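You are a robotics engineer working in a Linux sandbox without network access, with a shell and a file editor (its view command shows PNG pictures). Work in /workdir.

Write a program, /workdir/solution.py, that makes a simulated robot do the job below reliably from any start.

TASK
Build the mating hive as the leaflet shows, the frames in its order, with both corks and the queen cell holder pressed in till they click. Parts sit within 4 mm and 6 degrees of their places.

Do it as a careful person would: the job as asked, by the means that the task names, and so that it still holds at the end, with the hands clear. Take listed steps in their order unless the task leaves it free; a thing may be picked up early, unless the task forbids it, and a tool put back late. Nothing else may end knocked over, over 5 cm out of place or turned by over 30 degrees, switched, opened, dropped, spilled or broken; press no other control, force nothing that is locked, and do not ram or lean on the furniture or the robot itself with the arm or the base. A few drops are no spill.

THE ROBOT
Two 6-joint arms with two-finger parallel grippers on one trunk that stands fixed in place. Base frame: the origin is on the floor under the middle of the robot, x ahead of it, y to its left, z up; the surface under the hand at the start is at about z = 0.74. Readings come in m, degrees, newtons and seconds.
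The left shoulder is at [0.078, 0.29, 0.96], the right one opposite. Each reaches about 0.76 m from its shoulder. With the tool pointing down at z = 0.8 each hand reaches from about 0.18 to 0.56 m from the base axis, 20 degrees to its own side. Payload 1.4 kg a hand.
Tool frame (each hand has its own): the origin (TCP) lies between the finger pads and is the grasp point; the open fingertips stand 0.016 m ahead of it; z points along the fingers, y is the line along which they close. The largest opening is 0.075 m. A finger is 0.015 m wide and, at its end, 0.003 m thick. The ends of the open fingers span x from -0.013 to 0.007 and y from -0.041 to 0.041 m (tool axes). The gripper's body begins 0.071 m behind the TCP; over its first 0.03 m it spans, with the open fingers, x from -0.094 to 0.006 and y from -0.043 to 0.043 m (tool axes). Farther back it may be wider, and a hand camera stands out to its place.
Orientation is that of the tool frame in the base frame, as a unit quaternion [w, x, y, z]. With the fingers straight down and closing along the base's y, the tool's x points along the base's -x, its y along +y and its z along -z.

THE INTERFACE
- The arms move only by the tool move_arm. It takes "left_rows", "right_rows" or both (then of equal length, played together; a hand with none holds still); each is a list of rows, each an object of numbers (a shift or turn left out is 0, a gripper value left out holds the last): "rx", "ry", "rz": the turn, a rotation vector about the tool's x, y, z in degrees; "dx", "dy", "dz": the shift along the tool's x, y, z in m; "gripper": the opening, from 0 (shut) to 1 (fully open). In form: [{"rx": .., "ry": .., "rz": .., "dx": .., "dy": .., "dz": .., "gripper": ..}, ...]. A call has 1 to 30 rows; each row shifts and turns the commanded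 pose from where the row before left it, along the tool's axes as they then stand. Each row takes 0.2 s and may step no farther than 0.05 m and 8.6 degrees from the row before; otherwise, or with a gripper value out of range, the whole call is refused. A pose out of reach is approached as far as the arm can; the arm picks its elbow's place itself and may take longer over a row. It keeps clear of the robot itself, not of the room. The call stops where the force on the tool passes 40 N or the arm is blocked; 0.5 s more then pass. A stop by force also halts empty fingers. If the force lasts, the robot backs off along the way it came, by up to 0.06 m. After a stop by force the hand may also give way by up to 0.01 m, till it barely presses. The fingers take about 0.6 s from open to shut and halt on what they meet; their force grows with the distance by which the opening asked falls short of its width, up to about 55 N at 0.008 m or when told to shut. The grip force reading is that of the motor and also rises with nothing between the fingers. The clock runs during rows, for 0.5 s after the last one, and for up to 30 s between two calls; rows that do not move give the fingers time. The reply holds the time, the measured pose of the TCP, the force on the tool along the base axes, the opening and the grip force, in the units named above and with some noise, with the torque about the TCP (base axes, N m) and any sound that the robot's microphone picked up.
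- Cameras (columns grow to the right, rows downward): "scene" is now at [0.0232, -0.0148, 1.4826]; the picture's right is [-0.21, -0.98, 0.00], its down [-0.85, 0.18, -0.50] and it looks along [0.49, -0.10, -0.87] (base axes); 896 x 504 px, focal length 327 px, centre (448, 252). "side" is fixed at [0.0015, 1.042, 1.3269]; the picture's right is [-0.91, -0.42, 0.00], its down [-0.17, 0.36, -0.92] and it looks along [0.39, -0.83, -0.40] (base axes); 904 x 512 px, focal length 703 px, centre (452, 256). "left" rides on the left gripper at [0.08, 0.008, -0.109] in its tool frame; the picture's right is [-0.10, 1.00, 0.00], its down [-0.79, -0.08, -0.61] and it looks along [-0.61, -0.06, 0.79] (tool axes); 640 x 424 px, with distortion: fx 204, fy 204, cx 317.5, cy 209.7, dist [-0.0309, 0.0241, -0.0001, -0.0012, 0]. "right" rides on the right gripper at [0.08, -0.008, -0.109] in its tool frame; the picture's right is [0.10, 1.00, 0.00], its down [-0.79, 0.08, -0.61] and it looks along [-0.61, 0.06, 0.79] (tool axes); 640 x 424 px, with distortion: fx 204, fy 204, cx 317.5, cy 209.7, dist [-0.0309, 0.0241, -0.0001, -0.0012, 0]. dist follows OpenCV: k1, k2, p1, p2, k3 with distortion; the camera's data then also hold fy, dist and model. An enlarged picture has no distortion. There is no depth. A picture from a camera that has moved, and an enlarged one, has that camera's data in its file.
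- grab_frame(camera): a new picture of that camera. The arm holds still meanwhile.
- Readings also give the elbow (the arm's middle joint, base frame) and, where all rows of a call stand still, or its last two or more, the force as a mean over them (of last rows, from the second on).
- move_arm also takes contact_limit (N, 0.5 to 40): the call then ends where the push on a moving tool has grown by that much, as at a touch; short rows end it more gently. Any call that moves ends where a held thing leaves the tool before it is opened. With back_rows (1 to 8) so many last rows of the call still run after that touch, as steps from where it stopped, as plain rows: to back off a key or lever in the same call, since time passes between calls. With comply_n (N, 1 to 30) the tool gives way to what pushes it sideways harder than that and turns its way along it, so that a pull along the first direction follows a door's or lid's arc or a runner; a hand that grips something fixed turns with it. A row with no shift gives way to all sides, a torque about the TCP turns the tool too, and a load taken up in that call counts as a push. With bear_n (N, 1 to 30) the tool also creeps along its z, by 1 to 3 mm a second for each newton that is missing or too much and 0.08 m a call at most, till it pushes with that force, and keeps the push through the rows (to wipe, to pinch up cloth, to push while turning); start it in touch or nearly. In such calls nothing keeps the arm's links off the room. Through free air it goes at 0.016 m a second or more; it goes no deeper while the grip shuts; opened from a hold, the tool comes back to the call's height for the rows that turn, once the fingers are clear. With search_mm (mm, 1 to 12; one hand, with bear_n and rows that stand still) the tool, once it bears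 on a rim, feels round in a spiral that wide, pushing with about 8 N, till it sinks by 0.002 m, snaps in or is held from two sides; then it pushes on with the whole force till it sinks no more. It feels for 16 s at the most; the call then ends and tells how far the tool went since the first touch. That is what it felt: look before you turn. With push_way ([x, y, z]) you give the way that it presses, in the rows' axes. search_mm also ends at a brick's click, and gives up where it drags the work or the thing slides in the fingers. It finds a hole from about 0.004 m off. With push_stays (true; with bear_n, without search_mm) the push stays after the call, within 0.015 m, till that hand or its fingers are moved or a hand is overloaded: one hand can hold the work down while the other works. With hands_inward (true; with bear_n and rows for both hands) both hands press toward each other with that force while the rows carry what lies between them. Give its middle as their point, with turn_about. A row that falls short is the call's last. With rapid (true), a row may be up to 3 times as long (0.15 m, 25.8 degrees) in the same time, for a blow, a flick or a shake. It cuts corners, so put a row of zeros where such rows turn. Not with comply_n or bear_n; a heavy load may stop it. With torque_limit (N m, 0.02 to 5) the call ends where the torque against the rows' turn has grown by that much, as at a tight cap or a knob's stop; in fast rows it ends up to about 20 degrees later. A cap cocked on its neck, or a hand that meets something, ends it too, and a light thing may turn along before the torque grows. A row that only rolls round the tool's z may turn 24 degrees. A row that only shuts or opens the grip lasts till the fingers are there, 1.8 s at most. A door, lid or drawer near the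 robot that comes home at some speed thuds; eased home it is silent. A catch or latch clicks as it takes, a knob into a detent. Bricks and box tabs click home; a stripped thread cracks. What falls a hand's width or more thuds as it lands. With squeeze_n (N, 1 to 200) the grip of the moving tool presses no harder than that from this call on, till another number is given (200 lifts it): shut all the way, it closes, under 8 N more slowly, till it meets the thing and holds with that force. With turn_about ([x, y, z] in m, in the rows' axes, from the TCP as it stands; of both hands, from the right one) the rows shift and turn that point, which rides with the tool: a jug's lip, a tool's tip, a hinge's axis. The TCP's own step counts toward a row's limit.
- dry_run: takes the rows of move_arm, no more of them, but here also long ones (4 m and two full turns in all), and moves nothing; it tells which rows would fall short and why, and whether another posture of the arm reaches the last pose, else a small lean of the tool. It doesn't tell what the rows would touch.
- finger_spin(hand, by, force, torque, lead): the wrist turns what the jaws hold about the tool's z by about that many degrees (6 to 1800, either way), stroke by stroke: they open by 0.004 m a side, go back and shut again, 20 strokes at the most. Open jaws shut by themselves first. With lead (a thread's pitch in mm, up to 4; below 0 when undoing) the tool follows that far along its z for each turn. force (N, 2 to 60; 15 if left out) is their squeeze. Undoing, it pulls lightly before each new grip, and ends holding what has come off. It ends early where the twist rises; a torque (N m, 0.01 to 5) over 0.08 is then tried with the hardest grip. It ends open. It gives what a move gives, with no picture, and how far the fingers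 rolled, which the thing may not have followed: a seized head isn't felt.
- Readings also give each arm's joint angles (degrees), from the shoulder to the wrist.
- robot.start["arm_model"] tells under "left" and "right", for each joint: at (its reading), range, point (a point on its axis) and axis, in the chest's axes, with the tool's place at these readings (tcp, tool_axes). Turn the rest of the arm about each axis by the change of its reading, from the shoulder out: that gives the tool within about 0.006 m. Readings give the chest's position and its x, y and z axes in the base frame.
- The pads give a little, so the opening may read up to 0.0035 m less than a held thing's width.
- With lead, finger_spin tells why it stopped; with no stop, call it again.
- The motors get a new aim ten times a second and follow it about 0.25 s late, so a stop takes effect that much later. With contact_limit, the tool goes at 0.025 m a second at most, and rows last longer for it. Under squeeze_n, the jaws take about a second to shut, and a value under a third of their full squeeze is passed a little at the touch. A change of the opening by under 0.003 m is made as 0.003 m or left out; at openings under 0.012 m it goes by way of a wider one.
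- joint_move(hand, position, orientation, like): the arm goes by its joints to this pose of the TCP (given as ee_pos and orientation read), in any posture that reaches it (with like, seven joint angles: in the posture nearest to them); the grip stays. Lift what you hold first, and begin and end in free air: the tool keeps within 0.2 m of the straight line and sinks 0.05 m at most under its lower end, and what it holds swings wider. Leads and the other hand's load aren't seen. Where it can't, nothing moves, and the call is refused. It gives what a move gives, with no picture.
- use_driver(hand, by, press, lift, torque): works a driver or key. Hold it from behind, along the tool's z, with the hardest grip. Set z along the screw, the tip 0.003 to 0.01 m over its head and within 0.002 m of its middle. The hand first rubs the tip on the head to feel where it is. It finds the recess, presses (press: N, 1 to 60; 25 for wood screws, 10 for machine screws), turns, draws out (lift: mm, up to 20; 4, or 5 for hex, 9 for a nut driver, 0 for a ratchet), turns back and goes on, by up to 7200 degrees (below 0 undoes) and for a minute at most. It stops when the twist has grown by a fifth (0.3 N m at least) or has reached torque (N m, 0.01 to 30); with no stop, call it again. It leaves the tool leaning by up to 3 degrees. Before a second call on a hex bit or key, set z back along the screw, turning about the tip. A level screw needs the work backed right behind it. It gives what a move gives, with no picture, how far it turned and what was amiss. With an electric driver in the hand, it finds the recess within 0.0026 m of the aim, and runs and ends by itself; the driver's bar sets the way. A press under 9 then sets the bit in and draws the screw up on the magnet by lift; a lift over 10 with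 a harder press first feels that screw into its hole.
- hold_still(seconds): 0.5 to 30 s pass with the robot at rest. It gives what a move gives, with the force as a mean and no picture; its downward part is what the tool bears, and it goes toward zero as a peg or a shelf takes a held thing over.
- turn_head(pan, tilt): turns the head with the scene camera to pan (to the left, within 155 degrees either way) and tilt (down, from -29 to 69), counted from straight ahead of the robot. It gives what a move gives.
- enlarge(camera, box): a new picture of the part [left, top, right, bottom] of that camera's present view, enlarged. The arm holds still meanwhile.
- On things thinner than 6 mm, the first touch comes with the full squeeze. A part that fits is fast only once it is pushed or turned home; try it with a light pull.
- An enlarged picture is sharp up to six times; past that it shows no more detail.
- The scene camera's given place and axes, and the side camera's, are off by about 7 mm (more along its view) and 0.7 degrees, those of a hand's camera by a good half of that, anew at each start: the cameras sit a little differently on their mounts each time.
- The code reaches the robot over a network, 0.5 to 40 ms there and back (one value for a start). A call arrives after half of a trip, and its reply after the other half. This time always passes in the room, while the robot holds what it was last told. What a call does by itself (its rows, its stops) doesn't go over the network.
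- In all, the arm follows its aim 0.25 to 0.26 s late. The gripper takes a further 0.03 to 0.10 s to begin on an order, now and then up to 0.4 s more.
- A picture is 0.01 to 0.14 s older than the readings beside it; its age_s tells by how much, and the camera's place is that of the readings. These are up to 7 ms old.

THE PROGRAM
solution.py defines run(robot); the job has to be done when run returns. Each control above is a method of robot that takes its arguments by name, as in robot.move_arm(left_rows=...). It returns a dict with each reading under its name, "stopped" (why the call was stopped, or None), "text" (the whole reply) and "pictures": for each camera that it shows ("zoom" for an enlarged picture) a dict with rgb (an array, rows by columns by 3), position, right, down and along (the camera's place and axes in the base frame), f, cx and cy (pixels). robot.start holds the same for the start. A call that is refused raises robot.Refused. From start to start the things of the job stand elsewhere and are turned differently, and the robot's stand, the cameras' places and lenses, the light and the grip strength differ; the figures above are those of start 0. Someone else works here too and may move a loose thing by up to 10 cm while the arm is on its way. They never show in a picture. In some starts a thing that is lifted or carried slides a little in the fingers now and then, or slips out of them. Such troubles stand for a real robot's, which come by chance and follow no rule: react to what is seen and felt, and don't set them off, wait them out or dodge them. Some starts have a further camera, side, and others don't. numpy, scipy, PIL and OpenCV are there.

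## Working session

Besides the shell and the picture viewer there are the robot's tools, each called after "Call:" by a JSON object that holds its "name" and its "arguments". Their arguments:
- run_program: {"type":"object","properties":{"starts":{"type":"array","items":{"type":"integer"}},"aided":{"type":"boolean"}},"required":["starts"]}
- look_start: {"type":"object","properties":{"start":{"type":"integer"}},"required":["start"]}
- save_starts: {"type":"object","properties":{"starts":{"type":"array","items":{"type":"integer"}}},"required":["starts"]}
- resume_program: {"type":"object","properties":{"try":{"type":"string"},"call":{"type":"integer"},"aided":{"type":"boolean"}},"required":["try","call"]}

Start 0 reads:
clock: 0.0
left_ee_pos: [0.3009, 0.1453, 1.0082]
left_orientation: [-0.001, 0.002, 1.0, -0.002]
left_contact_force: [-0.4, 1.2, -0.5]
left_wrist_torque: [-0.02, 0.01, 0.08]
left_gripper_width: 0.0751
left_grasp_force: 0.0
left_joint angles: [28.4, 11.7, 0.0, 85.3, 83.0, 89.7, 28.2]
left_elbow: [0.1249, 0.265, 1.219]
right_ee_pos: [0.3174, -0.1084, 0.9741]
right_orientation: [0.003, -0.002, 1.0, 0.0]
right_contact_force: [0.0, -0.9, -1.4]
right_wrist_torque: [0.02, 0.04, -0.02]
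right_gripper_width: 0.0751
right_grasp_force: 0.0
right_joint angles: [32.6, 18.5, 0.0, 84.3, 76.9, 90.2, 32.3]
right_elbow: [0.147, -0.2442, 1.2099]
chest position: [0.0001, -0.0001, 0.9599]
chest axes: [[1.0, -0.0004, 0.0], [0.0004, 1.0, 0.0], [0.0, 0.0, 1.0]]
head pan, tilt: [-12.1, 59.9]
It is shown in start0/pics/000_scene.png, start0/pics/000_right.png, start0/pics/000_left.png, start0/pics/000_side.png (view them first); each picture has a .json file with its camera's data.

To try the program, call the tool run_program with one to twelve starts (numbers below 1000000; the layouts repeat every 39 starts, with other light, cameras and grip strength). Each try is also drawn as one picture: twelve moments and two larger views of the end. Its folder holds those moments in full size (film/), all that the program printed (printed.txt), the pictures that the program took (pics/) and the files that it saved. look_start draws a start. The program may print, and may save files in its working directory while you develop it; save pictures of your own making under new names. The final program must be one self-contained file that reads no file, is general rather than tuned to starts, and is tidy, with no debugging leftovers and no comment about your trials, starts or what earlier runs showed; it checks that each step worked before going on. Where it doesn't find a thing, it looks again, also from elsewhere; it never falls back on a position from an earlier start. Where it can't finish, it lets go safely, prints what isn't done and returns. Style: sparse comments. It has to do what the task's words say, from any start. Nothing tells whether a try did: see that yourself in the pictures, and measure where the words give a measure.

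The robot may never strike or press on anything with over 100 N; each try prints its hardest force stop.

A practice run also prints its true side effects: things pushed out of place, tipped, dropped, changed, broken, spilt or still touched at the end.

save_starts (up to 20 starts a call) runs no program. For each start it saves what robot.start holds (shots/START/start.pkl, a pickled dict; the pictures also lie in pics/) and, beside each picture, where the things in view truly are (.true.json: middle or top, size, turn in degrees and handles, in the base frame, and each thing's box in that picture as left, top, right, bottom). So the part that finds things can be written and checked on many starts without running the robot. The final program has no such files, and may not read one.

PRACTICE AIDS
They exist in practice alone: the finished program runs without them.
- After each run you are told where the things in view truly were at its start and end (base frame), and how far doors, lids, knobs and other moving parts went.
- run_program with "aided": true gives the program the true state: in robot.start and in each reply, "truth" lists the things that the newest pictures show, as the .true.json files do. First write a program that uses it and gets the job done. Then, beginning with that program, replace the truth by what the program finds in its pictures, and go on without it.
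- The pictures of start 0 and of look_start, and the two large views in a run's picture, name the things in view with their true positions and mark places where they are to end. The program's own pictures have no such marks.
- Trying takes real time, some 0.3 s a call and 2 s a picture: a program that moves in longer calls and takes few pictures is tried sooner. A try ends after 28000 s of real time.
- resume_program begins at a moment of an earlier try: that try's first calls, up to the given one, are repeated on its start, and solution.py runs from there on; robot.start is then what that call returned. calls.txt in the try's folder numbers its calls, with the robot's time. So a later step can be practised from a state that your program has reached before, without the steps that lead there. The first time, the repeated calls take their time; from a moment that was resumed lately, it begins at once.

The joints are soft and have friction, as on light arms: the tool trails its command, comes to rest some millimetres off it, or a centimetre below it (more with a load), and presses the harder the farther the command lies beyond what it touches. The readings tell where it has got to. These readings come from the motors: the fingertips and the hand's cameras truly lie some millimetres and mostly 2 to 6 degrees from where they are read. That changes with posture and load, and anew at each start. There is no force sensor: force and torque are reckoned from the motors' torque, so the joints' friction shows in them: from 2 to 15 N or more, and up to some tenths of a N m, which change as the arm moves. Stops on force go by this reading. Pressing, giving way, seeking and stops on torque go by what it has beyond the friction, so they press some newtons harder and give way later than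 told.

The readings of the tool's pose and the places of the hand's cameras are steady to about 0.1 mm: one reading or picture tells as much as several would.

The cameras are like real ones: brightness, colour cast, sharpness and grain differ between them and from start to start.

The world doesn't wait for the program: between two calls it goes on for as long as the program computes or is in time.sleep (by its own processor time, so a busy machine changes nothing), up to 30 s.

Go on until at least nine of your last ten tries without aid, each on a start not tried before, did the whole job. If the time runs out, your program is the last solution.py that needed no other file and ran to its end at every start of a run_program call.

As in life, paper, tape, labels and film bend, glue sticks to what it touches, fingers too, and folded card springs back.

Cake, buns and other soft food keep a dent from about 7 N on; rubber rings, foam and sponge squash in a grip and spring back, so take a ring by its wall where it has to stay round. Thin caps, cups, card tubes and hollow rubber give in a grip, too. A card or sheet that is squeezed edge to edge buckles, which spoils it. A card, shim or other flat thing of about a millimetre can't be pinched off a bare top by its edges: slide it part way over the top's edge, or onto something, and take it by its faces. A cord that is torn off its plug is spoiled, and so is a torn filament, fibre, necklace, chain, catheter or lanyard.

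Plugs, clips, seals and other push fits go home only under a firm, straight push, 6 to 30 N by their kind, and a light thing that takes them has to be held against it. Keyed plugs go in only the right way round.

```bash
cd /workdir; ls -laR . | head -50; nproc; free -g; python3 -c "import cv2, scipy, numpy; print(cv2.__version__, scipy.__version__, numpy.__version__)"; pip list 2>/dev/null
```

```text
.:
total 16
drwxr-xr-x  4 agent agent 4096 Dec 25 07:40 .
drwxr-xr-x 22 root  root  4096 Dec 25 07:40 ..
drwxr-xr-x  2 agent agent 4096 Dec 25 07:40 pics
drwxr-xr-x  3 agent agent 4096 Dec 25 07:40 start0

./pics:
total 8
drwxr-xr-x 2 agent agent 4096 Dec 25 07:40 .
drwxr-xr-x 4 agent agent 4096 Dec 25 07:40 ..

./start0:
total 12
drwxr-xr-x 3 agent agent 4096 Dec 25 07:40 .
drwxr-xr-x 4 agent agent 4096 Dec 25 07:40 ..
drwxr-xr-x 2 agent agent 4096 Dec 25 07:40 pics

./start0/pics:
total 2456
drwxr-xr-x 2 agent agent   4096 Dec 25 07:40 .
drwxr-xr-x 3 agent agent   4096 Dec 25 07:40 ..
-rw-r--r-- 1 agent agent    279 Jan  1  1970 000_left.json
-rw-r--r-- 1 agent agent 424579 Jan  1  1970 000_left.png
-rw-r--r-- 1 agent agent    278 Jan  1  1970 000_right.json
-rw-r--r-- 1 agent agent 400075 Jan  1  1970 000_right.png
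-rw-r--r-- 1 agent agent    200 Jan  1  1970 000_scene.json
-rw-r--r-- 1 agent agent 759036 Jan  1  1970 000_scene.png
-rw-r--r-- 1 agent agent    197 Jan  1  1970 000_side.json
-rw-r--r-- 1 agent agent 901066 Jan  1  1970 000_side.png
2
               total        used        free      shared  buff/cache   available
Mem:               3           0           3           0           0           3
Swap:              0           0           0
4.12.0 1.16.1 2.3.5
```

View /workdir/start0/pics/000_scene.png

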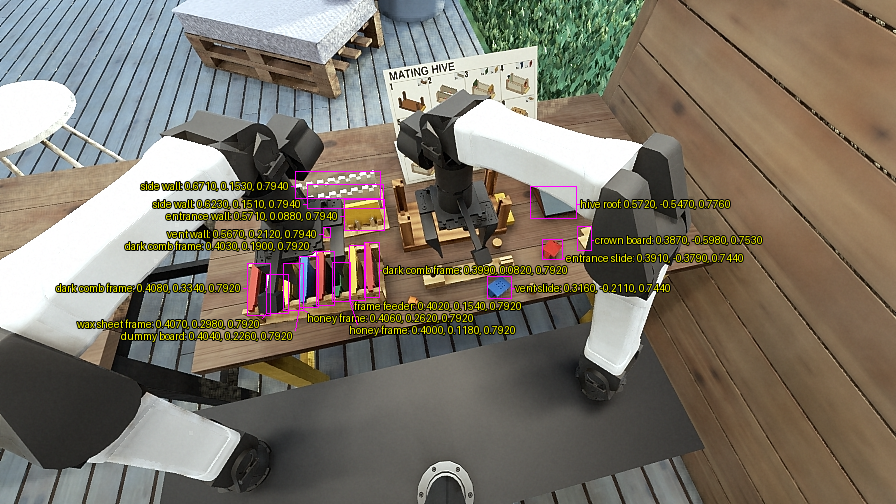

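View /workdir/start0/pics/000_right.png

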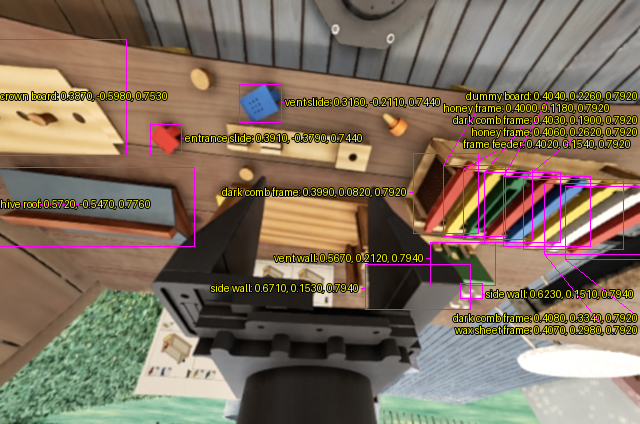

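View /workdir/start0/pics/000_left.png

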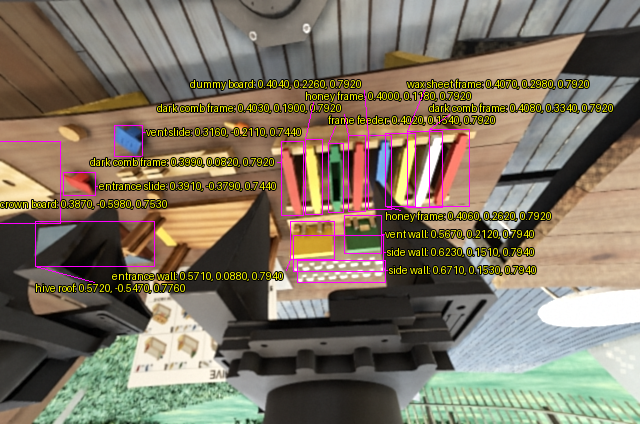

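View /workdir/start0/pics/000_side.png

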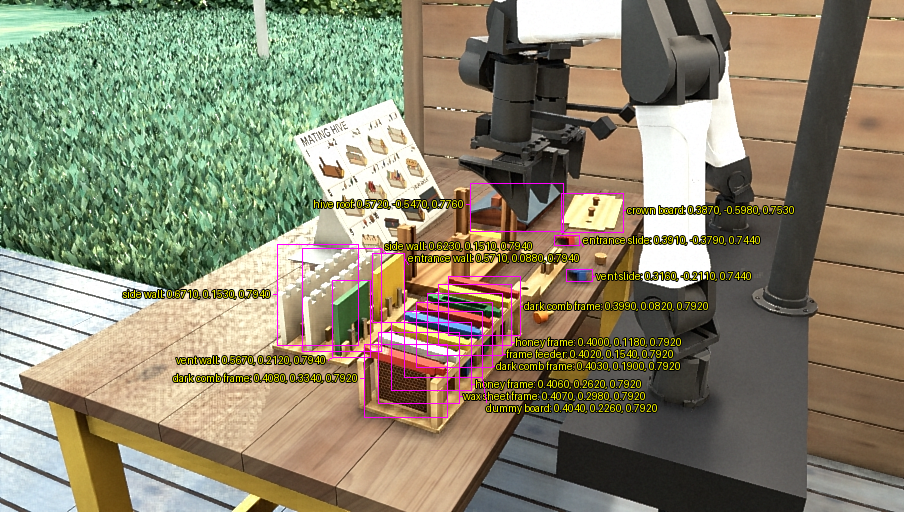

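Call:
{"name": "save_starts", "arguments": {"starts": [0,1,2,3,4,5,6,7,8,9,10,11,12,13,14,15,16,17,18,19]}}

```text
shots/0: start.pkl, pics/000_scene.true.json, pics/000_right.true.json, pics/000_left.true.json, pics/000_side.true.json
shots/1: start.pkl, pics/000_scene.true.json, pics/000_right.true.json, pics/000_left.true.json, pics/000_side.true.json
shots/2: start.pkl, pics/000_scene.true.json, pics/000_right.true.json, pics/000_left.true.json, pics/000_side.true.json
shots/3: start.pkl, pics/000_scene.true.json, pics/000_right.true.json, pics/000_left.true.json, pics/000_side.true.json
shots/4: start.pkl, pics/000_scene.true.json, pics/000_right.true.json, pics/000_left.true.json, pics/000_side.true.json
shots/5: start.pkl, pics/000_scene.true.json, pics/000_right.true.json, pics/000_left.true.json, pics/000_side.true.json
shots/6: start.pkl, pics/000_scene.true.json, pics/000_right.true.json, pics/000_left.true.json, pics/000_side.true.json
shots/7: start.pkl, pics/000_scene.true.json, pics/000_right.true.json, pics/000_left.true.json, pics/000_side.true.json
shots/8: start.pkl, pics/000_scene.true.json, pics/000_right.true.json, pics/000_left.true.json, pics/000_side.true.json
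shots/9: start.pkl, pics/000_scene.true.json, pics/000_right.true.json, pics/000_left.true.json, pics/000_side.true.json
shots/10: start.pkl, pics/000_scene.true.json, pics/000_right.true.json, pics/000_left.true.json, pics/000_side.true.json
shots/11: start.pkl, pics/000_scene.true.json, pics/000_right.true.json, pics/000_left.true.json, pics/000_side.true.json
shots/12: start.pkl, pics/000_scene.true.json, pics/000_right.true.json, pics/000_left.true.json, pics/000_side.true.json
shots/13: start.pkl, pics/000_scene.true.json, pics/000_right.true.json, pics/000_left.true.json, pics/000_side.true.json
shots/14: start.pkl, pics/000_scene.true.json, pics/000_right.true.json, pics/000_left.true.json, pics/000_side.true.json
shots/15: start.pkl, pics/000_scene.true.json, pics/000_right.true.json, pics/000_left.true.json, pics/000_side.true.json
shots/16: start.pkl, pics/000_scene.true.json, pics/000_right.true.json, pics/000_left.true.json, pics/000_side.true.json
shots/17: start.pkl, pics/000_scene.true.json, pics/000_right.true.json, pics/000_left.true.json, pics/000_side.true.json
shots/18: start.pkl, pics/000_scene.true.json, pics/000_right.true.json, pics/000_left.true.json, pics/000_side.true.json
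shots/19: start.pkl, pics/000_scene.true.json, pics/000_right.true.json, pics/000_left.true.json, pics/000_side.true.json
```

```bash
cd /workdir; cat start0/pics/*.json; ls -R shots | head -40
```

```text
{"position": [0.2211, 0.1539, 1.1177], "right": [0.1007, 0.995, -0.0037], "down": [0.7876, -0.0775, 0.6113], "along": [0.6079, -0.0645, -0.7914], "f": 204.0, "cx": 317.5, "cy": 209.7, "fy": 204.0, "dist": [-0.0309, 0.0241, -0.0001, -0.0012, 0], "model": "radial", "age_s": 0.038}{"position": [0.2356, -0.1169, 1.0838], "right": [-0.1017, 0.9948, 0.0009], "down": [0.7826, 0.0794, 0.6175], "along": [0.6142, 0.0636, -0.7865], "f": 204.0, "cx": 317.5, "cy": 209.7, "fy": 204.0, "dist": [-0.0309, 0.0241, -0.0001, -0.0012, 0], "model": "radial", "age_s": 0.04}{"position": [0.0232, -0.0148, 1.4826], "right": [-0.2094, -0.9778, 0.0], "down": [-0.8463, 0.1813, -0.5009], "along": [0.4898, -0.1049, -0.8655], "f": 327.1, "cx": 448.0, "cy": 252.0, "age_s": 0.032}{"position": [0.0015, 1.042, 1.3269], "right": [-0.9063, -0.4226, 0.0], "down": [-0.1678, 0.3598, -0.9178], "along": [0.3879, -0.8318, -0.397], "f": 703.4, "cx": 452.0, "cy": 256.0, "age_s": 0.077}shots:
0
1
10
11
12
13
14
15
16
17
18
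19
2
3
4
5
6
7
8
9

shots/0:
pics
start.pkl

shots/0/pics:
000_left.json
000_left.png
000_left.true.json
000_right.json
000_right.png
000_right.true.json
000_scene.json
000_scene.png
000_scene.true.json
000_side.json
000_side.png
000_side.true.json
```

```bash
cd /workdir; python3 -c "
import json,pickle
for c in ['scene','right']:
    d=json.load(open(f'shots/0/pics/000_{c}.true.json'))
    print(type(d))
    for t in (d if isinstance(d,list) else d.items()): print(t)
s=pickle.load(open('shots/0/start.pkl','rb'))
for k,v in s.items():
    if k!='pictures': print(k,':',v)
print({k:list(v.keys()) for k,v in s['pictures'].items()})
"
```

```text
<class 'dict'>
('time_s', 0.0)
('things', [{'name': 'side wall', 'centre': [0.623, 0.151, 0.794], 'size': [0.228, 0.01, 0.092], 'yaw': -88.0, 'tilt': 0, 'foot_top_z': [0.748, 0.84], 'box': [307, 184, 383, 208]}, {'name': 'side wall', 'centre': [0.671, 0.153, 0.794], 'size': [0.228, 0.01, 0.092], 'yaw': -88.0, 'tilt': 0, 'foot_top_z': [0.748, 0.84], 'box': [295, 171, 380, 198]}, {'name': 'entrance wall', 'centre': [0.571, 0.088, 0.794], 'size': [0.095, 0.017, 0.092], 'yaw': -88.0, 'tilt': 0, 'foot_top_z': [0.748, 0.84], 'box': [344, 199, 384, 230]}, {'name': 'entrance slide', 'centre': [0.391, -0.379, 0.744], 'size': [0.036, 0.02, 0.062], 'yaw': -140.0, 'tilt': 68, 'foot_top_z': [0.723, 0.765], 'box': [542, 239, 562, 259]}, {'name': 'vent wall', 'centre': [0.567, 0.212, 0.794], 'size': [0.095, 0.017, 0.092], 'yaw': -88.0, 'tilt': 0, 'foot_top_z': [0.748, 0.84], 'box': [323, 227, 330, 237]}, {'name': 'vent slide', 'centre': [0.316, -0.211, 0.744], 'size': [0.036, 0.02, 0.062], 'yaw': -149.0, 'tilt': 68, 'foot_top_z': [0.723, 0.765], 'box': [487, 276, 511, 298]}, {'name': 'frame feeder', 'centre': [0.402, 0.154, 0.792], 'size': [0.02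, 0.124, 0.08], 'yaw': -92.0, 'tilt': 0, 'foot_top_z': [0.752, 0.832], 'box': [332, 262, 350, 301]}, {'name': 'honey frame', 'centre': [0.406, 0.262, 0.792], 'size': [0.018, 0.124, 0.08], 'yaw': -92.0, 'tilt': 0, 'foot_top_z': [0.752, 0.832], 'box': [283, 263, 303, 310]}, {'name': 'dark comb frame', 'centre': [0.399, 0.082, 0.792], 'size': [0.018, 0.124, 0.08], 'yaw': -92.0, 'tilt': 0, 'foot_top_z': [0.752, 0.832], 'box': [364, 242, 379, 297]}, {'name': 'dark comb frame', 'centre': [0.408, 0.334, 0.792], 'size': [0.018, 0.124, 0.08], 'yaw': -92.0, 'tilt': 0, 'foot_top_z': [0.752, 0.832], 'box': [247, 263, 270, 315]}, {'name': 'dark comb frame', 'centre': [0.403, 0.19, 0.792], 'size': [0.018, 0.124, 0.08], 'yaw': -92.0, 'tilt': 0, 'foot_top_z': [0.752, 0.832], 'box': [316, 251, 334, 305]}, {'name': 'honey frame', 'centre': [0.4, 0.118, 0.792], 'size': [0.018, 0.124, 0.08], 'yaw': -92.0, 'tilt': 0, 'foot_top_z': [0.752, 0.832], 'box': [349, 245, 365, 300]}, {'name': 'wax sheet frame', 'centre': [0.407, 0.298, 0.792], 'size': [0.015, 0.124, 0.08], 'yaw': -92.0, 'tilt': 0, 'foot_top_z': [0.752, 0.832], 'box': [266, 274, 288, 313]}, {'name': 'dummy board', 'centre': [0.404, 0.226, 0.792], 'size': [0.015, 0.124, 0.08], 'yaw': -92.0, 'tilt': 0, 'foot_top_z': [0.752, 0.832], 'box': [299, 256, 318, 307]}, {'name': 'crown board', 'centre': [0.387, -0.598, 0.753], 'size': [0.26, 0.124, 0.027], 'yaw': 98.0, 'tilt': 0, 'foot_top_z': [0.74, 0.767], 'box': [577, 226, 591, 250]}, {'name': 'hive roof', 'centre': [0.572, -0.547, 0.776], 'size': [0.298, 0.166, 0.072], 'yaw': -90.0, 'tilt': 0, 'foot_top_z': [0.74, 0.812], 'box': [530, 186, 576, 218]}])
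<class 'dict'>
('time_s', 0.0)
('things', [{'name': 'side wall', 'centre': [0.623, 0.151, 0.794], 'size': [0.228, 0.01, 0.092], 'yaw': -88.0, 'tilt': 0, 'foot_top_z': [0.748, 0.84], 'box': [460, 283, 482, 298]}, {'name': 'side wall', 'centre': [0.671, 0.153, 0.794], 'size': [0.228, 0.01, 0.092], 'yaw': -88.0, 'tilt': 0, 'foot_top_z': [0.748, 0.84], 'box': [365, 264, 470, 309]}, {'name': 'entrance wall', 'centre': [0.571, 0.088, 0.794], 'size': [0.095, 0.017, 0.092], 'yaw': -88.0, 'tilt': 0, 'foot_top_z': [0.748, 0.84]}, {'name': 'entrance slide', 'centre': [0.391, -0.379, 0.744], 'size': [0.036, 0.02, 0.062], 'yaw': -140.0, 'tilt': 68, 'foot_top_z': [0.723, 0.765], 'box': [150, 124, 181, 155]}, {'name': 'vent wall', 'centre': [0.567, 0.212, 0.794], 'size': [0.095, 0.017, 0.092], 'yaw': -88.0, 'tilt': 0, 'foot_top_z': [0.748, 0.84], 'box': [430, 242, 495, 285]}, {'name': 'vent slide', 'centre': [0.316, -0.211, 0.744], 'size': [0.036, 0.02, 0.062], 'yaw': -149.0, 'tilt': 68, 'foot_top_z': [0.723, 0.765], 'box': [239, 84, 281, 122]}, {'name': 'frame feeder', 'centre': [0.402, 0.154, 0.792], 'size': [0.02, 0.124, 0.08], 'yaw': -92.0, 'tilt': 0, 'foot_top_z': [0.752, 0.832], 'box': [463, 169, 532, 239]}, {'name': 'honey frame', 'centre': [0.406, 0.262, 0.792], 'size': [0.018, 0.124, 0.08], 'yaw': -92.0, 'tilt': 0, 'foot_top_z': [0.752, 0.832], 'box': [523, 179, 623, 249]}, {'name': 'dark comb frame', 'centre': [0.399, 0.082, 0.792], 'size': [0.018, 0.124, 0.08], 'yaw': -92.0, 'tilt': 0, 'foot_top_z': [0.752, 0.832], 'box': [413, 153, 478, 233]}, {'name': 'dark comb frame', 'centre': [0.408, 0.334, 0.792], 'size': [0.018, 0.124, 0.08], 'yaw': -92.0, 'tilt': 0, 'foot_top_z': [0.752, 0.832], 'box': [565, 186, 699, 259]}, {'name': 'dark comb frame', 'centre': [0.403, 0.19, 0.792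], 'size': [0.018, 0.124, 0.08], 'yaw': -92.0, 'tilt': 0, 'foot_top_z': [0.752, 0.832], 'box': [484, 172, 560, 242]}, {'name': 'honey frame', 'centre': [0.4, 0.118, 0.792], 'size': [0.018, 0.124, 0.08], 'yaw': -92.0, 'tilt': 0, 'foot_top_z': [0.752, 0.832], 'box': [443, 165, 505, 236]}, {'name': 'wax sheet frame', 'centre': [0.407, 0.298, 0.792], 'size': [0.015, 0.124, 0.08], 'yaw': -92.0, 'tilt': 0, 'foot_top_z': [0.752, 0.832], 'box': [544, 183, 658, 254]}, {'name': 'dummy board', 'centre': [0.404, 0.226, 0.792], 'size': [0.015, 0.124, 0.08], 'yaw': -92.0, 'tilt': 0, 'foot_top_z': [0.752, 0.832], 'box': [503, 176, 590, 246]}, {'name': 'crown board', 'centre': [0.387, -0.598, 0.753], 'size': [0.26, 0.124, 0.027], 'yaw': 98.0, 'tilt': 0, 'foot_top_z': [0.74, 0.767], 'box': [-159, 39, 126, 155]}, {'name': 'hive roof', 'centre': [0.572, -0.547, 0.776], 'size': [0.298, 0.166, 0.072], 'yaw': -90.0, 'tilt': 0, 'foot_top_z': [0.74, 0.812], 'box': [-2, 167, 194, 246]}])
stopped : None
text : clock: 0.0
left_ee_pos: [0.3009, 0.1453, 1.0082]
left_orientation: [-0.001, 0.002, 1.0, -0.002]
left_contact_force: [-0.4, 1.2, -0.5]
left_wrist_torque: [-0.02, 0.01, 0.08]
left_gripper_width: 0.0751
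left_grasp_force: 0.0
left_joint angles: [28.4, 11.7, 0.0, 85.3, 83.0, 89.7, 28.2]
left_elbow: [0.1249, 0.265, 1.219]
right_ee_pos: [0.3174, -0.1084, 0.9741]
right_orientation: [0.003, -0.002, 1.0, 0.0]
right_contact_force: [0.0, -0.9, -1.4]
right_wrist_torque: [0.02, 0.04, -0.02]
right_gripper_width: 0.0751
right_grasp_force: 0.0
right_joint angles: [32.6, 18.5, 0.0, 84.3, 76.9, 90.2, 32.3]
right_elbow: [0.147, -0.2442, 1.2099]
chest position: [0.0001, -0.0001, 0.9599]
chest axes: [[1.0, -0.0004, 0.0], [0.0004, 1.0, 0.0], [0.0, 0.0, 1.0]]
head pan, tilt: [-12.1, 59.9]
clock : 0.0
left_ee_pos : [0.3009, 0.1453, 1.0082]
left_orientation : [-0.001, 0.002, 1.0, -0.002]
left_contact_force : [-0.4, 1.2, -0.5]
left_wrist_torque : [-0.02, 0.01, 0.08]
left_gripper_width : 0.0751
left_grasp_force : 0.0
left_joint angles : [28.4, 11.7, 0.0, 85.3, 83.0, 89.7, 28.2]
left_elbow : [0.1249, 0.265, 1.219]
right_ee_pos : [0.3174, -0.1084, 0.9741]
right_orientation : [0.003, -0.002, 1.0, 0.0]
right_contact_force : [0.0, -0.9, -1.4]
right_wrist_torque : [0.02, 0.04, -0.02]
right_gripper_width : 0.0751
right_grasp_force : 0.0
right_joint angles : [32.6, 18.5, 0.0, 84.3, 76.9, 90.2, 32.3]
right_elbow : [0.147, -0.2442, 1.2099]
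chest position : [0.0001, -0.0001, 0.9599]
chest axes : [[1.0, -0.0004, 0.0], [0.0004, 1.0, 0.0], [0.0, 0.0, 1.0]]
head pan, tilt : [-12.1, 59.9]
arm_model : {'left': {'at': [28.4, 11.68, 0.0, 85.26, 83.0, 89.75, 28.21], 'range': [[-148.0, 173.0], [-88.0, 118.0], [0.0, 0.0], [2.0, 175.0], [-88.0, 88.0], [2.0, 178.0], [-118.0, 118.0]], 'point': [[0.06, 0.3, -0.0409], [0.0776, 0.2905, 0.0], [0.0776, 0.2905, 0.0], [0.1246, 0.265, 0.2585], [0.3449, 0.1459, 0.2885], [0.3797, 0.1271, 0.2145], [0.345, 0.1458, 0.1792]], 'axis': [[0.0, 0.0, -1.0], [0.4756, 0.8797, 0.0], [0.0, 0.0, 0.0], [0.4756, 0.8797, 0.0], [0.4756, 0.8797, 0.0], [0.8797, -0.4756, 0.001], [0.0012, 0.0043, 1.0]], 'slides': [False, False, False, False, False, False, False], 'tcp': [0.3008, 0.1453, 0.0483], 'tool_axes': [[-1.0, 0.0033, 0.0012], [0.0033, 1.0, -0.0043], [-0.0012, -0.0043, -1.0]]}, 'right': {'at': [32.58, 18.46, 0.0, 84.32, 76.86, 90.17, 32.33], 'range': [[-148.0, 173.0], [-88.0, 118.0], [0.0, 0.0], [2.0, 175.0], [-88.0, 88.0], [2.0, 178.0], [-118.0, 118.0]], 'point': [[0.06, -0.3, -0.0409], [0.0768, -0.2892, 0.0], [0.0768, -0.2892, 0.0], [0.1473, -0.2442, 0.2504], [0.3598, -0.1084, 0.2547], [0.3935, -0.0869, 0.181], [0.3605, -0.1082, 0.1454]], 'axis': [[0.0, 0.0, 1.0], [-0.5384, 0.8427, 0.0], [0.0, 0.0, 0.0], [-0.5384, 0.8427, 0.0], [-0.5384, 0.8427, 0.0], [-0.8427, -0.5384, -0.0062], [0.0068, 0.0008, -1.0]], 'slides': [False, False, False, False, False, False, False], 'tcp': [0.3174, -0.1082, 0.0141], 'tool_axes': [[-1.0, -0.0044, -0.0068], [-0.0044, 1.0, 0.0007], [0.0068, 0.0008, -1.0]]}}
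{'scene': ['position', 'right', 'down', 'along', 'f', 'cx', 'cy', 'age_s', 'rgb'], 'right': ['position', 'right', 'down', 'along', 'f', 'cx', 'cy', 'fy', 'dist', 'model', 'age_s', 'rgb'], 'left': ['position', 'right', 'down', 'along', 'f', 'cx', 'cy', 'fy', 'dist', 'model', 'age_s', 'rgb'], 'side': ['position', 'right', 'down', 'along', 'f', 'cx', 'cy', 'age_s', 'rgb']}
```

```bash
cd /workdir; mkdir -p v; python3 -c "
from PIL import Image
ims=[Image.open(f'shots/{i}/pics/000_scene.png') for i in range(1,7)]
W,H=896,504
m=Image.new('RGB',(W*2,H*3))
for i,im in enumerate(ims): m.paste(im,((i%2)*W,(i//2)*H))
m.save('v/m.png')
"
```

```text
(no output)
```

View /workdir/v/m.png

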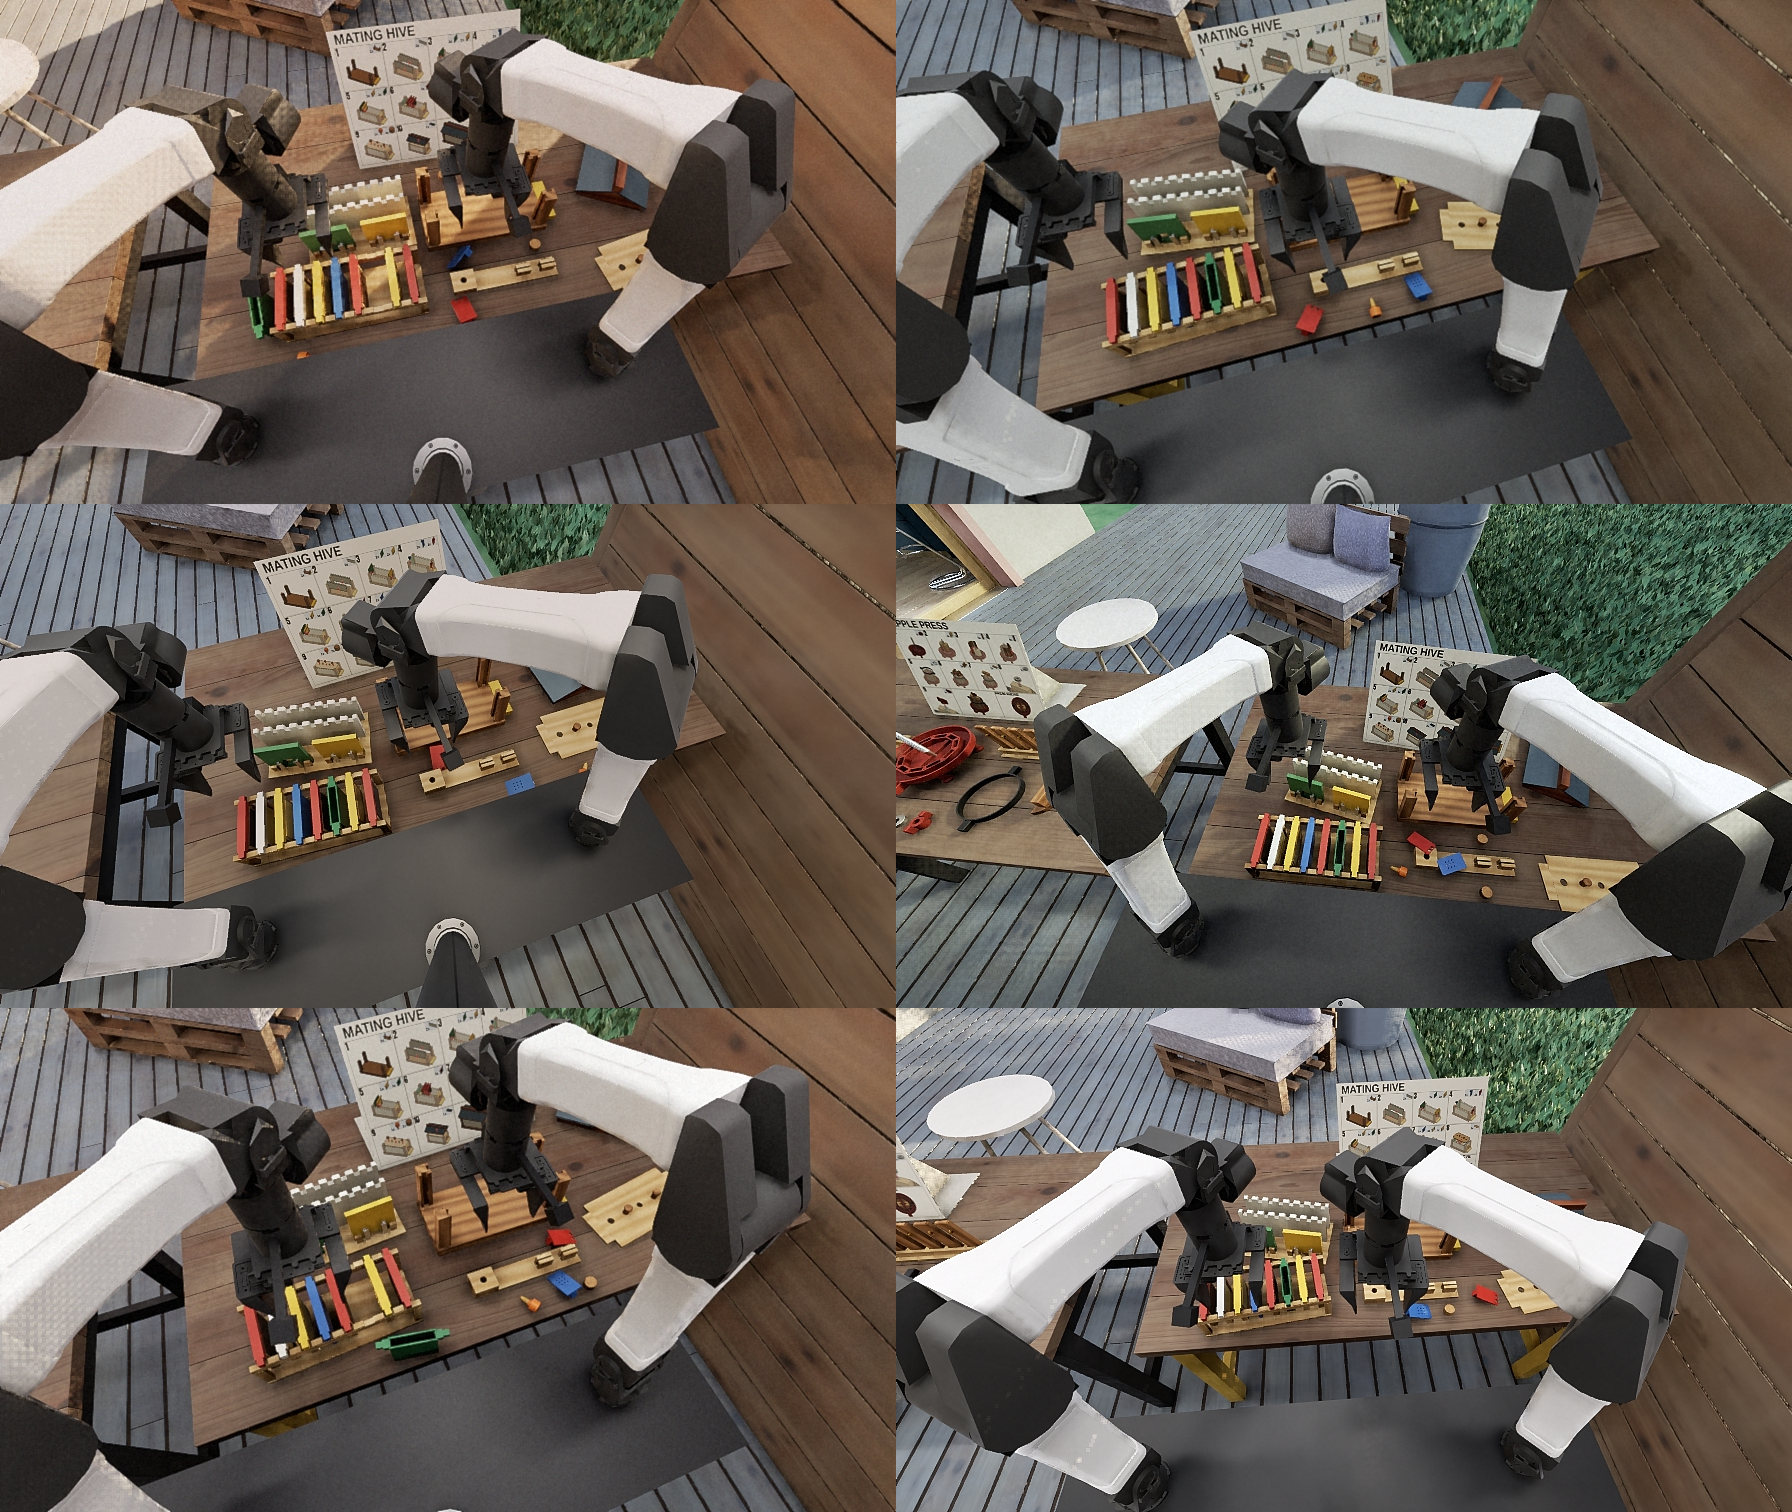

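```bash
cd /workdir; cat > solution.py <<'EOF'
import numpy as np, pickle
from scipy.spatial.transform import Rotation as Rot
from PIL import Image

def pose(r,h):
    q=r[h+'_orientation']
    return np.array(r[h+'_ee_pos']), Rot.from_quat([q[1],q[2],q[3],q[0]]).as_matrix()
def rows(p0,R0,p1,R1,step=0.04,ang=8.0):
    rv=Rot.from_matrix(R0.T@R1).as_rotvec()
    n=int(max(1,np.ceil(np.linalg.norm(p1-p0)/step),np.ceil(np.degrees(np.linalg.norm(rv))/ang)))
    out=[];R=R0
    for i in range(n):
        d=R.T@(p1-p0)/n; a=np.degrees(rv)/n
        out.append(dict(dx=d[0],dy=d[1],dz=d[2],rx=a[0],ry=a[1],rz=a[2]))
        R=R@Rot.from_rotvec(rv/n).as_matrix()
    return out
DOWN=np.diag([-1.,1,-1])
def proj(c,P):
    d=np.array(P)-c['position']
    return np.array([c['cx']+c['f']*(d@c['right'])/(d@c['along']),c['cy']+c['f']*(d@c['down'])/(d@c['along'])])
def run(robot):
    r=robot.start
    print(r.keys())
    print(r.get('truth'))
    for h,t in (('left',[0.22,0.52,1.0]),('right',[0.2,-0.5,1.0])):
        p,R=pose(r,h)
        Rz=Rot.from_euler('z',50 if h=='left' else -50,degrees=True).as_matrix()
        r=robot.move_arm(**{h+'_rows':rows(p,R,np.array(t),Rz@DOWN)})
        print(r['text'], r['pictures'].keys())
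    r=robot.turn_head(pan=-8,tilt=50)
    print(r['text'], r['pictures'].keys())
    r=robot.grab_frame(camera='scene')
    print(r['text'], r['pictures'].keys())
    c=r['pictures']['scene']
    for P,w in (([0.75,-0.17,0.88],90),([0.72,-0.09,0.92],40),([0.72,-0.25,0.92],40),([0.68,-0.09,0.80],40),([0.68,-0.25,0.80],40),([0.51,-0.17,0.76],70),([0.36,-0.2,0.74],80),([0.4,0.2,0.8],90),([0.6,0.15,0.8],70),([0.48,-0.57,0.76],90)):
        u,v=proj(c,P)
        z=robot.enlarge(camera='scene',box=[int(u-w),int(v-w*0.7),int(u+w),int(v+w*0.7)])
        zz=z['pictures']['zoom']
        print(z['text'][:200], zz['rgb'].shape, {k:v for k,v in zz.items() if k!='rgb'})
EOF
```

```text
(no output)
```

Call:
{"name": "run_program", "arguments": {"starts": [0], "aided": true}}

```text
start 0: the program ran to its end; ended at 7 s after 14 calls; force stops 0; side effects: none; picture: runs/002_start0/film.png
truly, at the start (base frame, m): side wall middle [0.623, 0.151, 0.794], turned -88.0 degrees; side wall middle [0.671, 0.153, 0.794], turned -88.0 degrees; entrance wall middle [0.571, 0.088, 0.794], turned -88.0 degrees; entrance slide middle [0.391, -0.379, 0.744], turned -140.0 degrees; vent wall middle [0.567, 0.212, 0.794], turned -88.0 degrees; vent slide middle [0.316, -0.211, 0.744], turned -149.0 degrees; frame feeder middle [0.402, 0.154, 0.792], turned -92.0 degrees; honey frame middle [0.406, 0.262, 0.792], turned -92.0 degrees; dark comb frame middle [0.399, 0.082, 0.792], turned -92.0 degrees; dark comb frame middle [0.408, 0.334, 0.792], turned -92.0 degrees; dark comb frame middle [0.403, 0.19, 0.792], turned -92.0 degrees; honey frame middle [0.4, 0.118, 0.792], turned -92.0 degrees; wax sheet frame middle [0.407, 0.298, 0.792], turned -92.0 degrees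; dummy board middle [0.404, 0.226, 0.792], turned -92.0 degrees; crown board middle [0.387, -0.598, 0.753], turned 98.0 degrees; hive roof middle [0.572, -0.547, 0.776], turned -90.0 degrees
truly, at the end (base frame, m): side wall middle [0.623, 0.151, 0.794], turned -88.0 degrees; side wall middle [0.671, 0.153, 0.794], turned -88.0 degrees; entrance wall middle [0.571, 0.088, 0.794], turned -88.0 degrees; entrance slide middle [0.391, -0.379, 0.744], turned -140.0 degrees; vent wall middle [0.567, 0.212, 0.794], turned -88.0 degrees; vent slide middle [0.316, -0.211, 0.744], turned -149.0 degrees; frame feeder middle [0.402, 0.154, 0.792], turned -92.0 degrees; honey frame middle [0.406, 0.262, 0.792], turned -92.0 degrees; dark comb frame middle [0.399, 0.082, 0.792], turned -92.0 degrees; dark comb frame middle [0.408, 0.334, 0.792], turned -92.0 degrees; dark comb frame middle [0.403, 0.19, 0.792], turned -92.0 degrees; honey frame middle [0.4, 0.118, 0.792], turned -92.0 degrees; wax sheet frame middle [0.407, 0.298, 0.792], turned -92.0 degrees; dummy board middle [0.404, 0.226, 0.792], turned -92.0 degrees; crown board middle [0.387, -0.598, 0.753], turned 98.0 degrees; hive roof middle [0.572, -0.547, 0.776], turned -90.0 degrees
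  0.1061, -0.6417]), 'along': array([ 0.6355, -0.0888, -0.7669]), 'f': 2943.7, 'cx': 511.0, 'cy': 783.0, 'age_s': 0.05}
9.00 times; it has an f, cx and cy of its own (504, 896, 3) {'position': array([ 0.0354, -0.0114,  1.4958]), 'right': array([-0.1384, -0.9904,  0.    ]), 'down': array([-0.7596,  0.1061, -0.6417]), 'along': array([ 0.6356, -0.0888, -0.7669]), 'f': 2943.7, 'cx': -11.0, 'cy': 837.0, 'age_s': 0.047}
9.00 times; it has an f, cx and cy of its own (504, 896, 3) {'position': array([ 0.0354, -0.0114,  1.4958]), 'right': array([-0.1384, -0.9904,  0.    ]), 'down': array([-0.7596,  0.1061, -0.6417]), 'along': array([ 0.6356, -0.0888, -0.7669]), 'f': 2943.7, 'cx': 484.0, 'cy': 414.0, 'age_s': 0.023}
9.00 times; it has an f, cx and cy of its own (504, 896, 3) {'position': array([ 0.0354, -0.0114,  1.4958]), 'right': array([-0.1384, -0.9904,  0.    ]), 'down': array([-0.7596,  0.1061, -0.6417]), 'along': array([ 0.6356, -0.0888, -0.7669]), 'f': 2943.7, 'cx': 7.0, 'cy': 468.0, 'age_s': 0.043}
5.14 times; it has an f, cx and cy of its own (504, 896, 3) {'position': array([ 0.0354, -0.0114,  1.4958]), 'right': array([-0.1384, -0.9904,  0.    ]), 'down': array([-0.7595,  0.1061, -0.6417]), 'along': array([ 0.6356, -0.0888, -0.7669]), 'f': 1682.1, 'cx': 278.3, 'cy': 72.0, 'age_s': 0.03}
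4.50 times; it has an f, cx and cy of its own (504, 896, 3) {'position': array([ 0.0354, -0.0114,  1.4958]), 'right': array([-0.1384, -0.9904,  0.    ]), 'down': array([-0.7595,  0.1061, -0.6417]), 'along': array([ 0.6356, -0.0888, -0.7669]), 'f': 1471.9, 'cx': 191.5, 'cy': -148.5, 'age_s': 0.04}
4.00 times; it has an f, cx and cy of its own (504, 896, 3) {'position': array([ 0.0354, -0.0114,  1.4958]), 'right': array([-0.1384, -0.9904,  0.    ]), 'down': array([-0.7595,  0.1061, -0.6417]), 'along': array([ 0.6356, -0.0888, -0.7669]), 'f': 1308.3, 'cx': 904.0, 'cy': -84.0, 'age_s': 0.05}
5.14 times; it has an f, cx and cy of its own (504, 896, 3) {'position': array([ 0.0354, -0.0114,  1.4958]), 'right': array([-0.1384, -0.9904,  0.    ]), 'down': array([-0.7595,  0.1061, -0.6417]), 'along': array([ 0.6356, -0.0888, -0.7669]), 'f': 1682.1, 'cx': 905.7, 'cy': 190.3, 'age_s': 0.037}
4.00 times; it has an f, cx and cy of its own (504, 896, 3) {'position': array([ 0.0354, -0.0114,  1.4958]), 'right': array([-0.1384, -0.9904,  0.    ]), 'down': array([-0.7595,  0.1061, -0.6417]), 'along': array([ 0.6356, -0.0888, -0.7669]), 'f': 1308.3, 'cx': -268.0, 'cy': 144.0, 'age_s': 0.057}
```

```bash
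cd /workdir; ls -R runs/002_start0 | head -80; cut -c1-400 runs/002_start0/printed.txt | head -90; cat runs/002_start0/calls.txt | cut -c1-200
```

```text
runs/002_start0:
calls.txt
film
film.png
pics
printed.txt
solution.py

runs/002_start0/film:
00_0s.png
01_0s.png
02_5s.png
03_5s.png
04_5s.png
05_5s.png
06_6s.png
07_6s.png
08_6s.png
09_6s.png
10_7s.png
11_7s.png

runs/002_start0/pics:
000_left.json
000_left.png
000_right.json
000_right.png
000_scene.json
000_scene.png
000_side.json
000_side.png
005_scene.json
005_scene.png
006_zoom.json
006_zoom.png
007_zoom.json
007_zoom.png
008_zoom.json
008_zoom.png
009_zoom.json
009_zoom.png
010_zoom.json
010_zoom.png
011_zoom.json
011_zoom.png
012_zoom.json
012_zoom.png
013_zoom.json
013_zoom.png
014_zoom.json
014_zoom.png
015_zoom.json
015_zoom.png
dict_keys(['stopped', 'text', 'clock', 'left_ee_pos', 'left_orientation', 'left_contact_force', 'left_wrist_torque', 'left_gripper_width', 'left_grasp_force', 'left_joint angles', 'left_elbow', 'right_ee_pos', 'right_orientation', 'right_contact_force', 'right_wrist_torque', 'right_gripper_width', 'right_grasp_force', 'right_joint angles', 'right_elbow', 'chest position', 'chest axes', 'head pan, 
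[{'name': 'side wall', 'centre': [0.623, 0.151, 0.794], 'size': [0.228, 0.01, 0.092], 'yaw': -88.0, 'tilt': 0, 'foot_top_z': [0.748, 0.84]}, {'name': 'side wall', 'centre': [0.671, 0.153, 0.794], 'size': [0.228, 0.01, 0.092], 'yaw': -88.0, 'tilt': 0, 'foot_top_z': [0.748, 0.84]}, {'name': 'entrance wall', 'centre': [0.571, 0.088, 0.794], 'size': [0.095, 0.017, 0.092], 'yaw': -88.0, 'tilt': 0, 'foo
clock: 2.5
left_ee_pos: [0.2193, 0.5172, 1.0028]
left_orientation: [-0.002, -0.424, 0.906, 0.0]
left_contact_force: [-2.4, -3.4, -3.0]
left_wrist_torque: [0.03, -0.01, 0.04]
left_gripper_width: 0.0751
left_grasp_force: 0.1
left_joint angles: [-53.2, 9.3, 0.0, 89.4, 81.5, 90.1, -2.9]
left_elbow: [0.0979, 0.35, 1.2208]
right_ee_pos: [0.3175, -0.1083, 0.9742]
right_orientation: [0.003, -0.002, 1.0, 0.0]
right_contact_force: [-0.3, -0.7, 0.7]
right_wrist_torque: [-0.01, -0.01, -0.02]
right_gripper_width: 0.0751
right_grasp_force: 0.0
right_joint angles: [32.6, 18.5, 0.0, 84.3, 76.9, 90.2, 32.3]
right_elbow: [0.147, -0.2442, 1.2099]
left joints allow a turn about the tool's z of: [120.0, -130.0]
chest position: [0.0001, -0.0001, 0.9599]
chest axes: [[1.0, 0.0, 0.0], [0.0, 1.0, 0.0], [0.0, 0.0, 1.0]]
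head pan, tilt: [-12.1, 59.9] dict_keys([])
clock: 5.2
left_ee_pos: [0.2193, 0.5177, 1.0029]
left_orientation: [-0.001, -0.424, 0.906, 0.0]
left_contact_force: [-1.4, -1.7, -1.3]
left_wrist_torque: [0.01, -0.01, 0.02]
left_gripper_width: 0.0751
left_grasp_force: 0.0
left_joint angles: [-53.2, 9.3, 0.0, 89.3, 81.5, 90.1, -3.0]
left_elbow: [0.0979, 0.35, 1.2208]
right_ee_pos: [0.2, -0.5023, 1.001]
right_orientation: [0.003, 0.423, 0.906, -0.001]
right_contact_force: [-0.6, 2.6, -0.9]
right_wrist_torque: [-0.01, 0.02, 0.0]
right_gripper_width: 0.0751
right_grasp_force: 0.0
right_joint angles: [-54.6, 3.6, 0.0, 96.1, 79.9, 90.0, -4.5]
right_elbow: [0.081, -0.33, 1.2229]
right joints allow a turn about the tool's z of: [130.0, -120.0]
chest position: [0.0001, -0.0001, 0.9599]
chest axes: [[1.0, 0.0, 0.0], [0.0, 1.0, 0.0], [0.0, 0.0, 1.0]]
head pan, tilt: [-12.1, 59.9] dict_keys([])
clock: 6.4
left_ee_pos: [0.2193, 0.5177, 1.0027]
left_orientation: [-0.001, -0.424, 0.906, 0.0]
left_contact_force: [-0.4, -2.1, -1.0]
left_wrist_torque: [-0.01, -0.03, 0.05]
left_gripper_width: 0.0751
left_grasp_force: 0.0
left_joint angles: [-53.3, 9.3, 0.0, 89.3, 81.5, 90.1, -3.1]
left_elbow: [0.0979, 0.35, 1.2208]
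right_ee_pos: [0.1998, -0.5025, 1.0009]
right_orientation: [0.003, 0.423, 0.906, -0.001]
right_contact_force: [0.0, -0.2, 0.2]
right_wrist_torque: [-0.05, -0.01, -0.04]
right_gripper_width: 0.0751
right_grasp_force: 0.0
right_joint angles: [-54.6, 3.6, 0.0, 96.1, 79.9, 90.0, -4.5]
right_elbow: [0.081, -0.33, 1.2229]
chest position: [0.0001, -0.0001, 0.9599]
chest axes: [[1.0, 0.0, 0.0], [0.0, 1.0, 0.0], [0.0, 0.0, 1.0]]
head pan, tilt: [-8.0, 50.1] dict_keys([])
taken dict_keys(['scene'])
4.00 times; it has an f, cx and cy of its own (504, 896, 3) {'position': array([ 0.0354, -0.0114,  1.4958]), 'right': array([-0.1384, -0.9904,  0.    ]), 'down': array([-0.7596,  0.1061, -0.6417]), 'along': array([ 0.6355, -0.0888, -0.767 ]), 'f': 1308.3, 'cx': 368.0, 'cy': 484.0, 'age_s': 0.03}
9.00 times; it has an f, cx and cy of its own (504, 896, 3) {'position': array([ 0.0354, -0.0114,  1.4958]), 'right': array([-0.1384, -0.9904,  0.    ]), 'down': array([-0.7596,  0.1061, -0.6417]), 'along': array([ 0.6355, -0.0888, -0.7669]), 'f': 2943.7, 'cx': 511.0, 'cy': 783.0, 'age_s': 0.05}
9.00 times; it has an f, cx and cy of its own (504, 896, 3) {'position': array([ 0.0354, -0.0114,  1.4958]), 'right': array([-0.1384, -0.9904,  0.    ]), 'down': array([-0.7596,  0.1061, -0.6417]), 'along': array([ 0.6356, -0.0888, -0.7669]), 'f': 2943.7, 'cx': -11.0, 'cy': 837.0, 'age_s': 0.047}
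9.00 times; it has an f, cx and cy of its own (504, 896, 3) {'position': array([ 0.0354, -0.0114,  1.4958]), 'right': array([-0.1384, -0.9904,  0.    ]), 'down': array([-0.7596,  0.1061, -0.6417]), 'along': array([ 0.6356, -0.0888, -0.7669]), 'f': 2943.7, 'cx': 484.0, 'cy': 414.0, 'age_s': 0.023}
9.00 times; it has an f, cx and cy of its own (504, 896, 3) {'position': array([ 0.0354, -0.0114,  1.4958]), 'right': array([-0.1384, -0.9904,  0.    ]), 'down': array([-0.7596,  0.1061, -0.6417]), 'along': array([ 0.6356, -0.0888, -0.7669]), 'f': 2943.7, 'cx': 7.0, 'cy': 468.0, 'age_s': 0.043}
5.14 times; it has an f, cx and cy of its own (504, 896, 3) {'position': array([ 0.0354, -0.0114,  1.4958]), 'right': array([-0.1384, -0.9904,  0.    ]), 'down': array([-0.7595,  0.1061, -0.6417]), 'along': array([ 0.6356, -0.0888, -0.7669]), 'f': 1682.1, 'cx': 278.3, 'cy': 72.0, 'age_s': 0.03}
4.50 times; it has an f, cx and cy of its own (504, 896, 3) {'position': array([ 0.0354, -0.0114,  1.4958]), 'right': array([-0.1384, -0.9904,  0.    ]), 'down': array([-0.7595,  0.1061, -0.6417]), 'along': array([ 0.6356, -0.0888, -0.7669]), 'f': 1471.9, 'cx': 191.5, 'cy': -148.5, 'age_s': 0.04}
4.00 times; it has an f, cx and cy of its own (504, 896, 3) {'position': array([ 0.0354, -0.0114,  1.4958]), 'right': array([-0.1384, -0.9904,  0.    ]), 'down': array([-0.7595,  0.1061, -0.6417]), 'along': array([ 0.6356, -0.0888, -0.7669]), 'f': 1308.3, 'cx': 904.0, 'cy': -84.0, 'age_s': 0.05}
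5.14 times; it has an f, cx and cy of its own (504, 896, 3) {'position': array([ 0.0354, -0.0114,  1.4958]), 'right': array([-0.1384, -0.9904,  0.    ]), 'down': array([-0.7595,  0.1061, -0.6417]), 'along': array([ 0.6356, -0.0888, -0.7669]), 'f': 1682.1, 'cx': 905.7, 'cy': 190.3, 'age_s': 0.037}
4.00 times; it has an f, cx and cy of its own (504, 896, 3) {'position': array([ 0.0354, -0.0114,  1.4958]), 'right': array([-0.1384, -0.9904,  0.    ]), 'down': array([-0.7595,  0.1061, -0.6417]), 'along': array([ 0.6356, -0.0888, -0.7669]), 'f': 1308.3, 'cx': -268.0, 'cy': 144.0, 'age_s': 0.057}
1 2.5 s move_arm
2 5.2 s move_arm
3 6.4 s turn_head
4 6.4 s grab_frame
5 6.4 s enlarge
6 6.4 s enlarge
7 6.4 s enlarge
8 6.5 s enlarge
9 6.5 s enlarge
10 6.5 s enlarge
11 6.5 s enlarge
12 6.5 s enlarge
13 6.5 s enlarge
14 6.5 s enlarge
```

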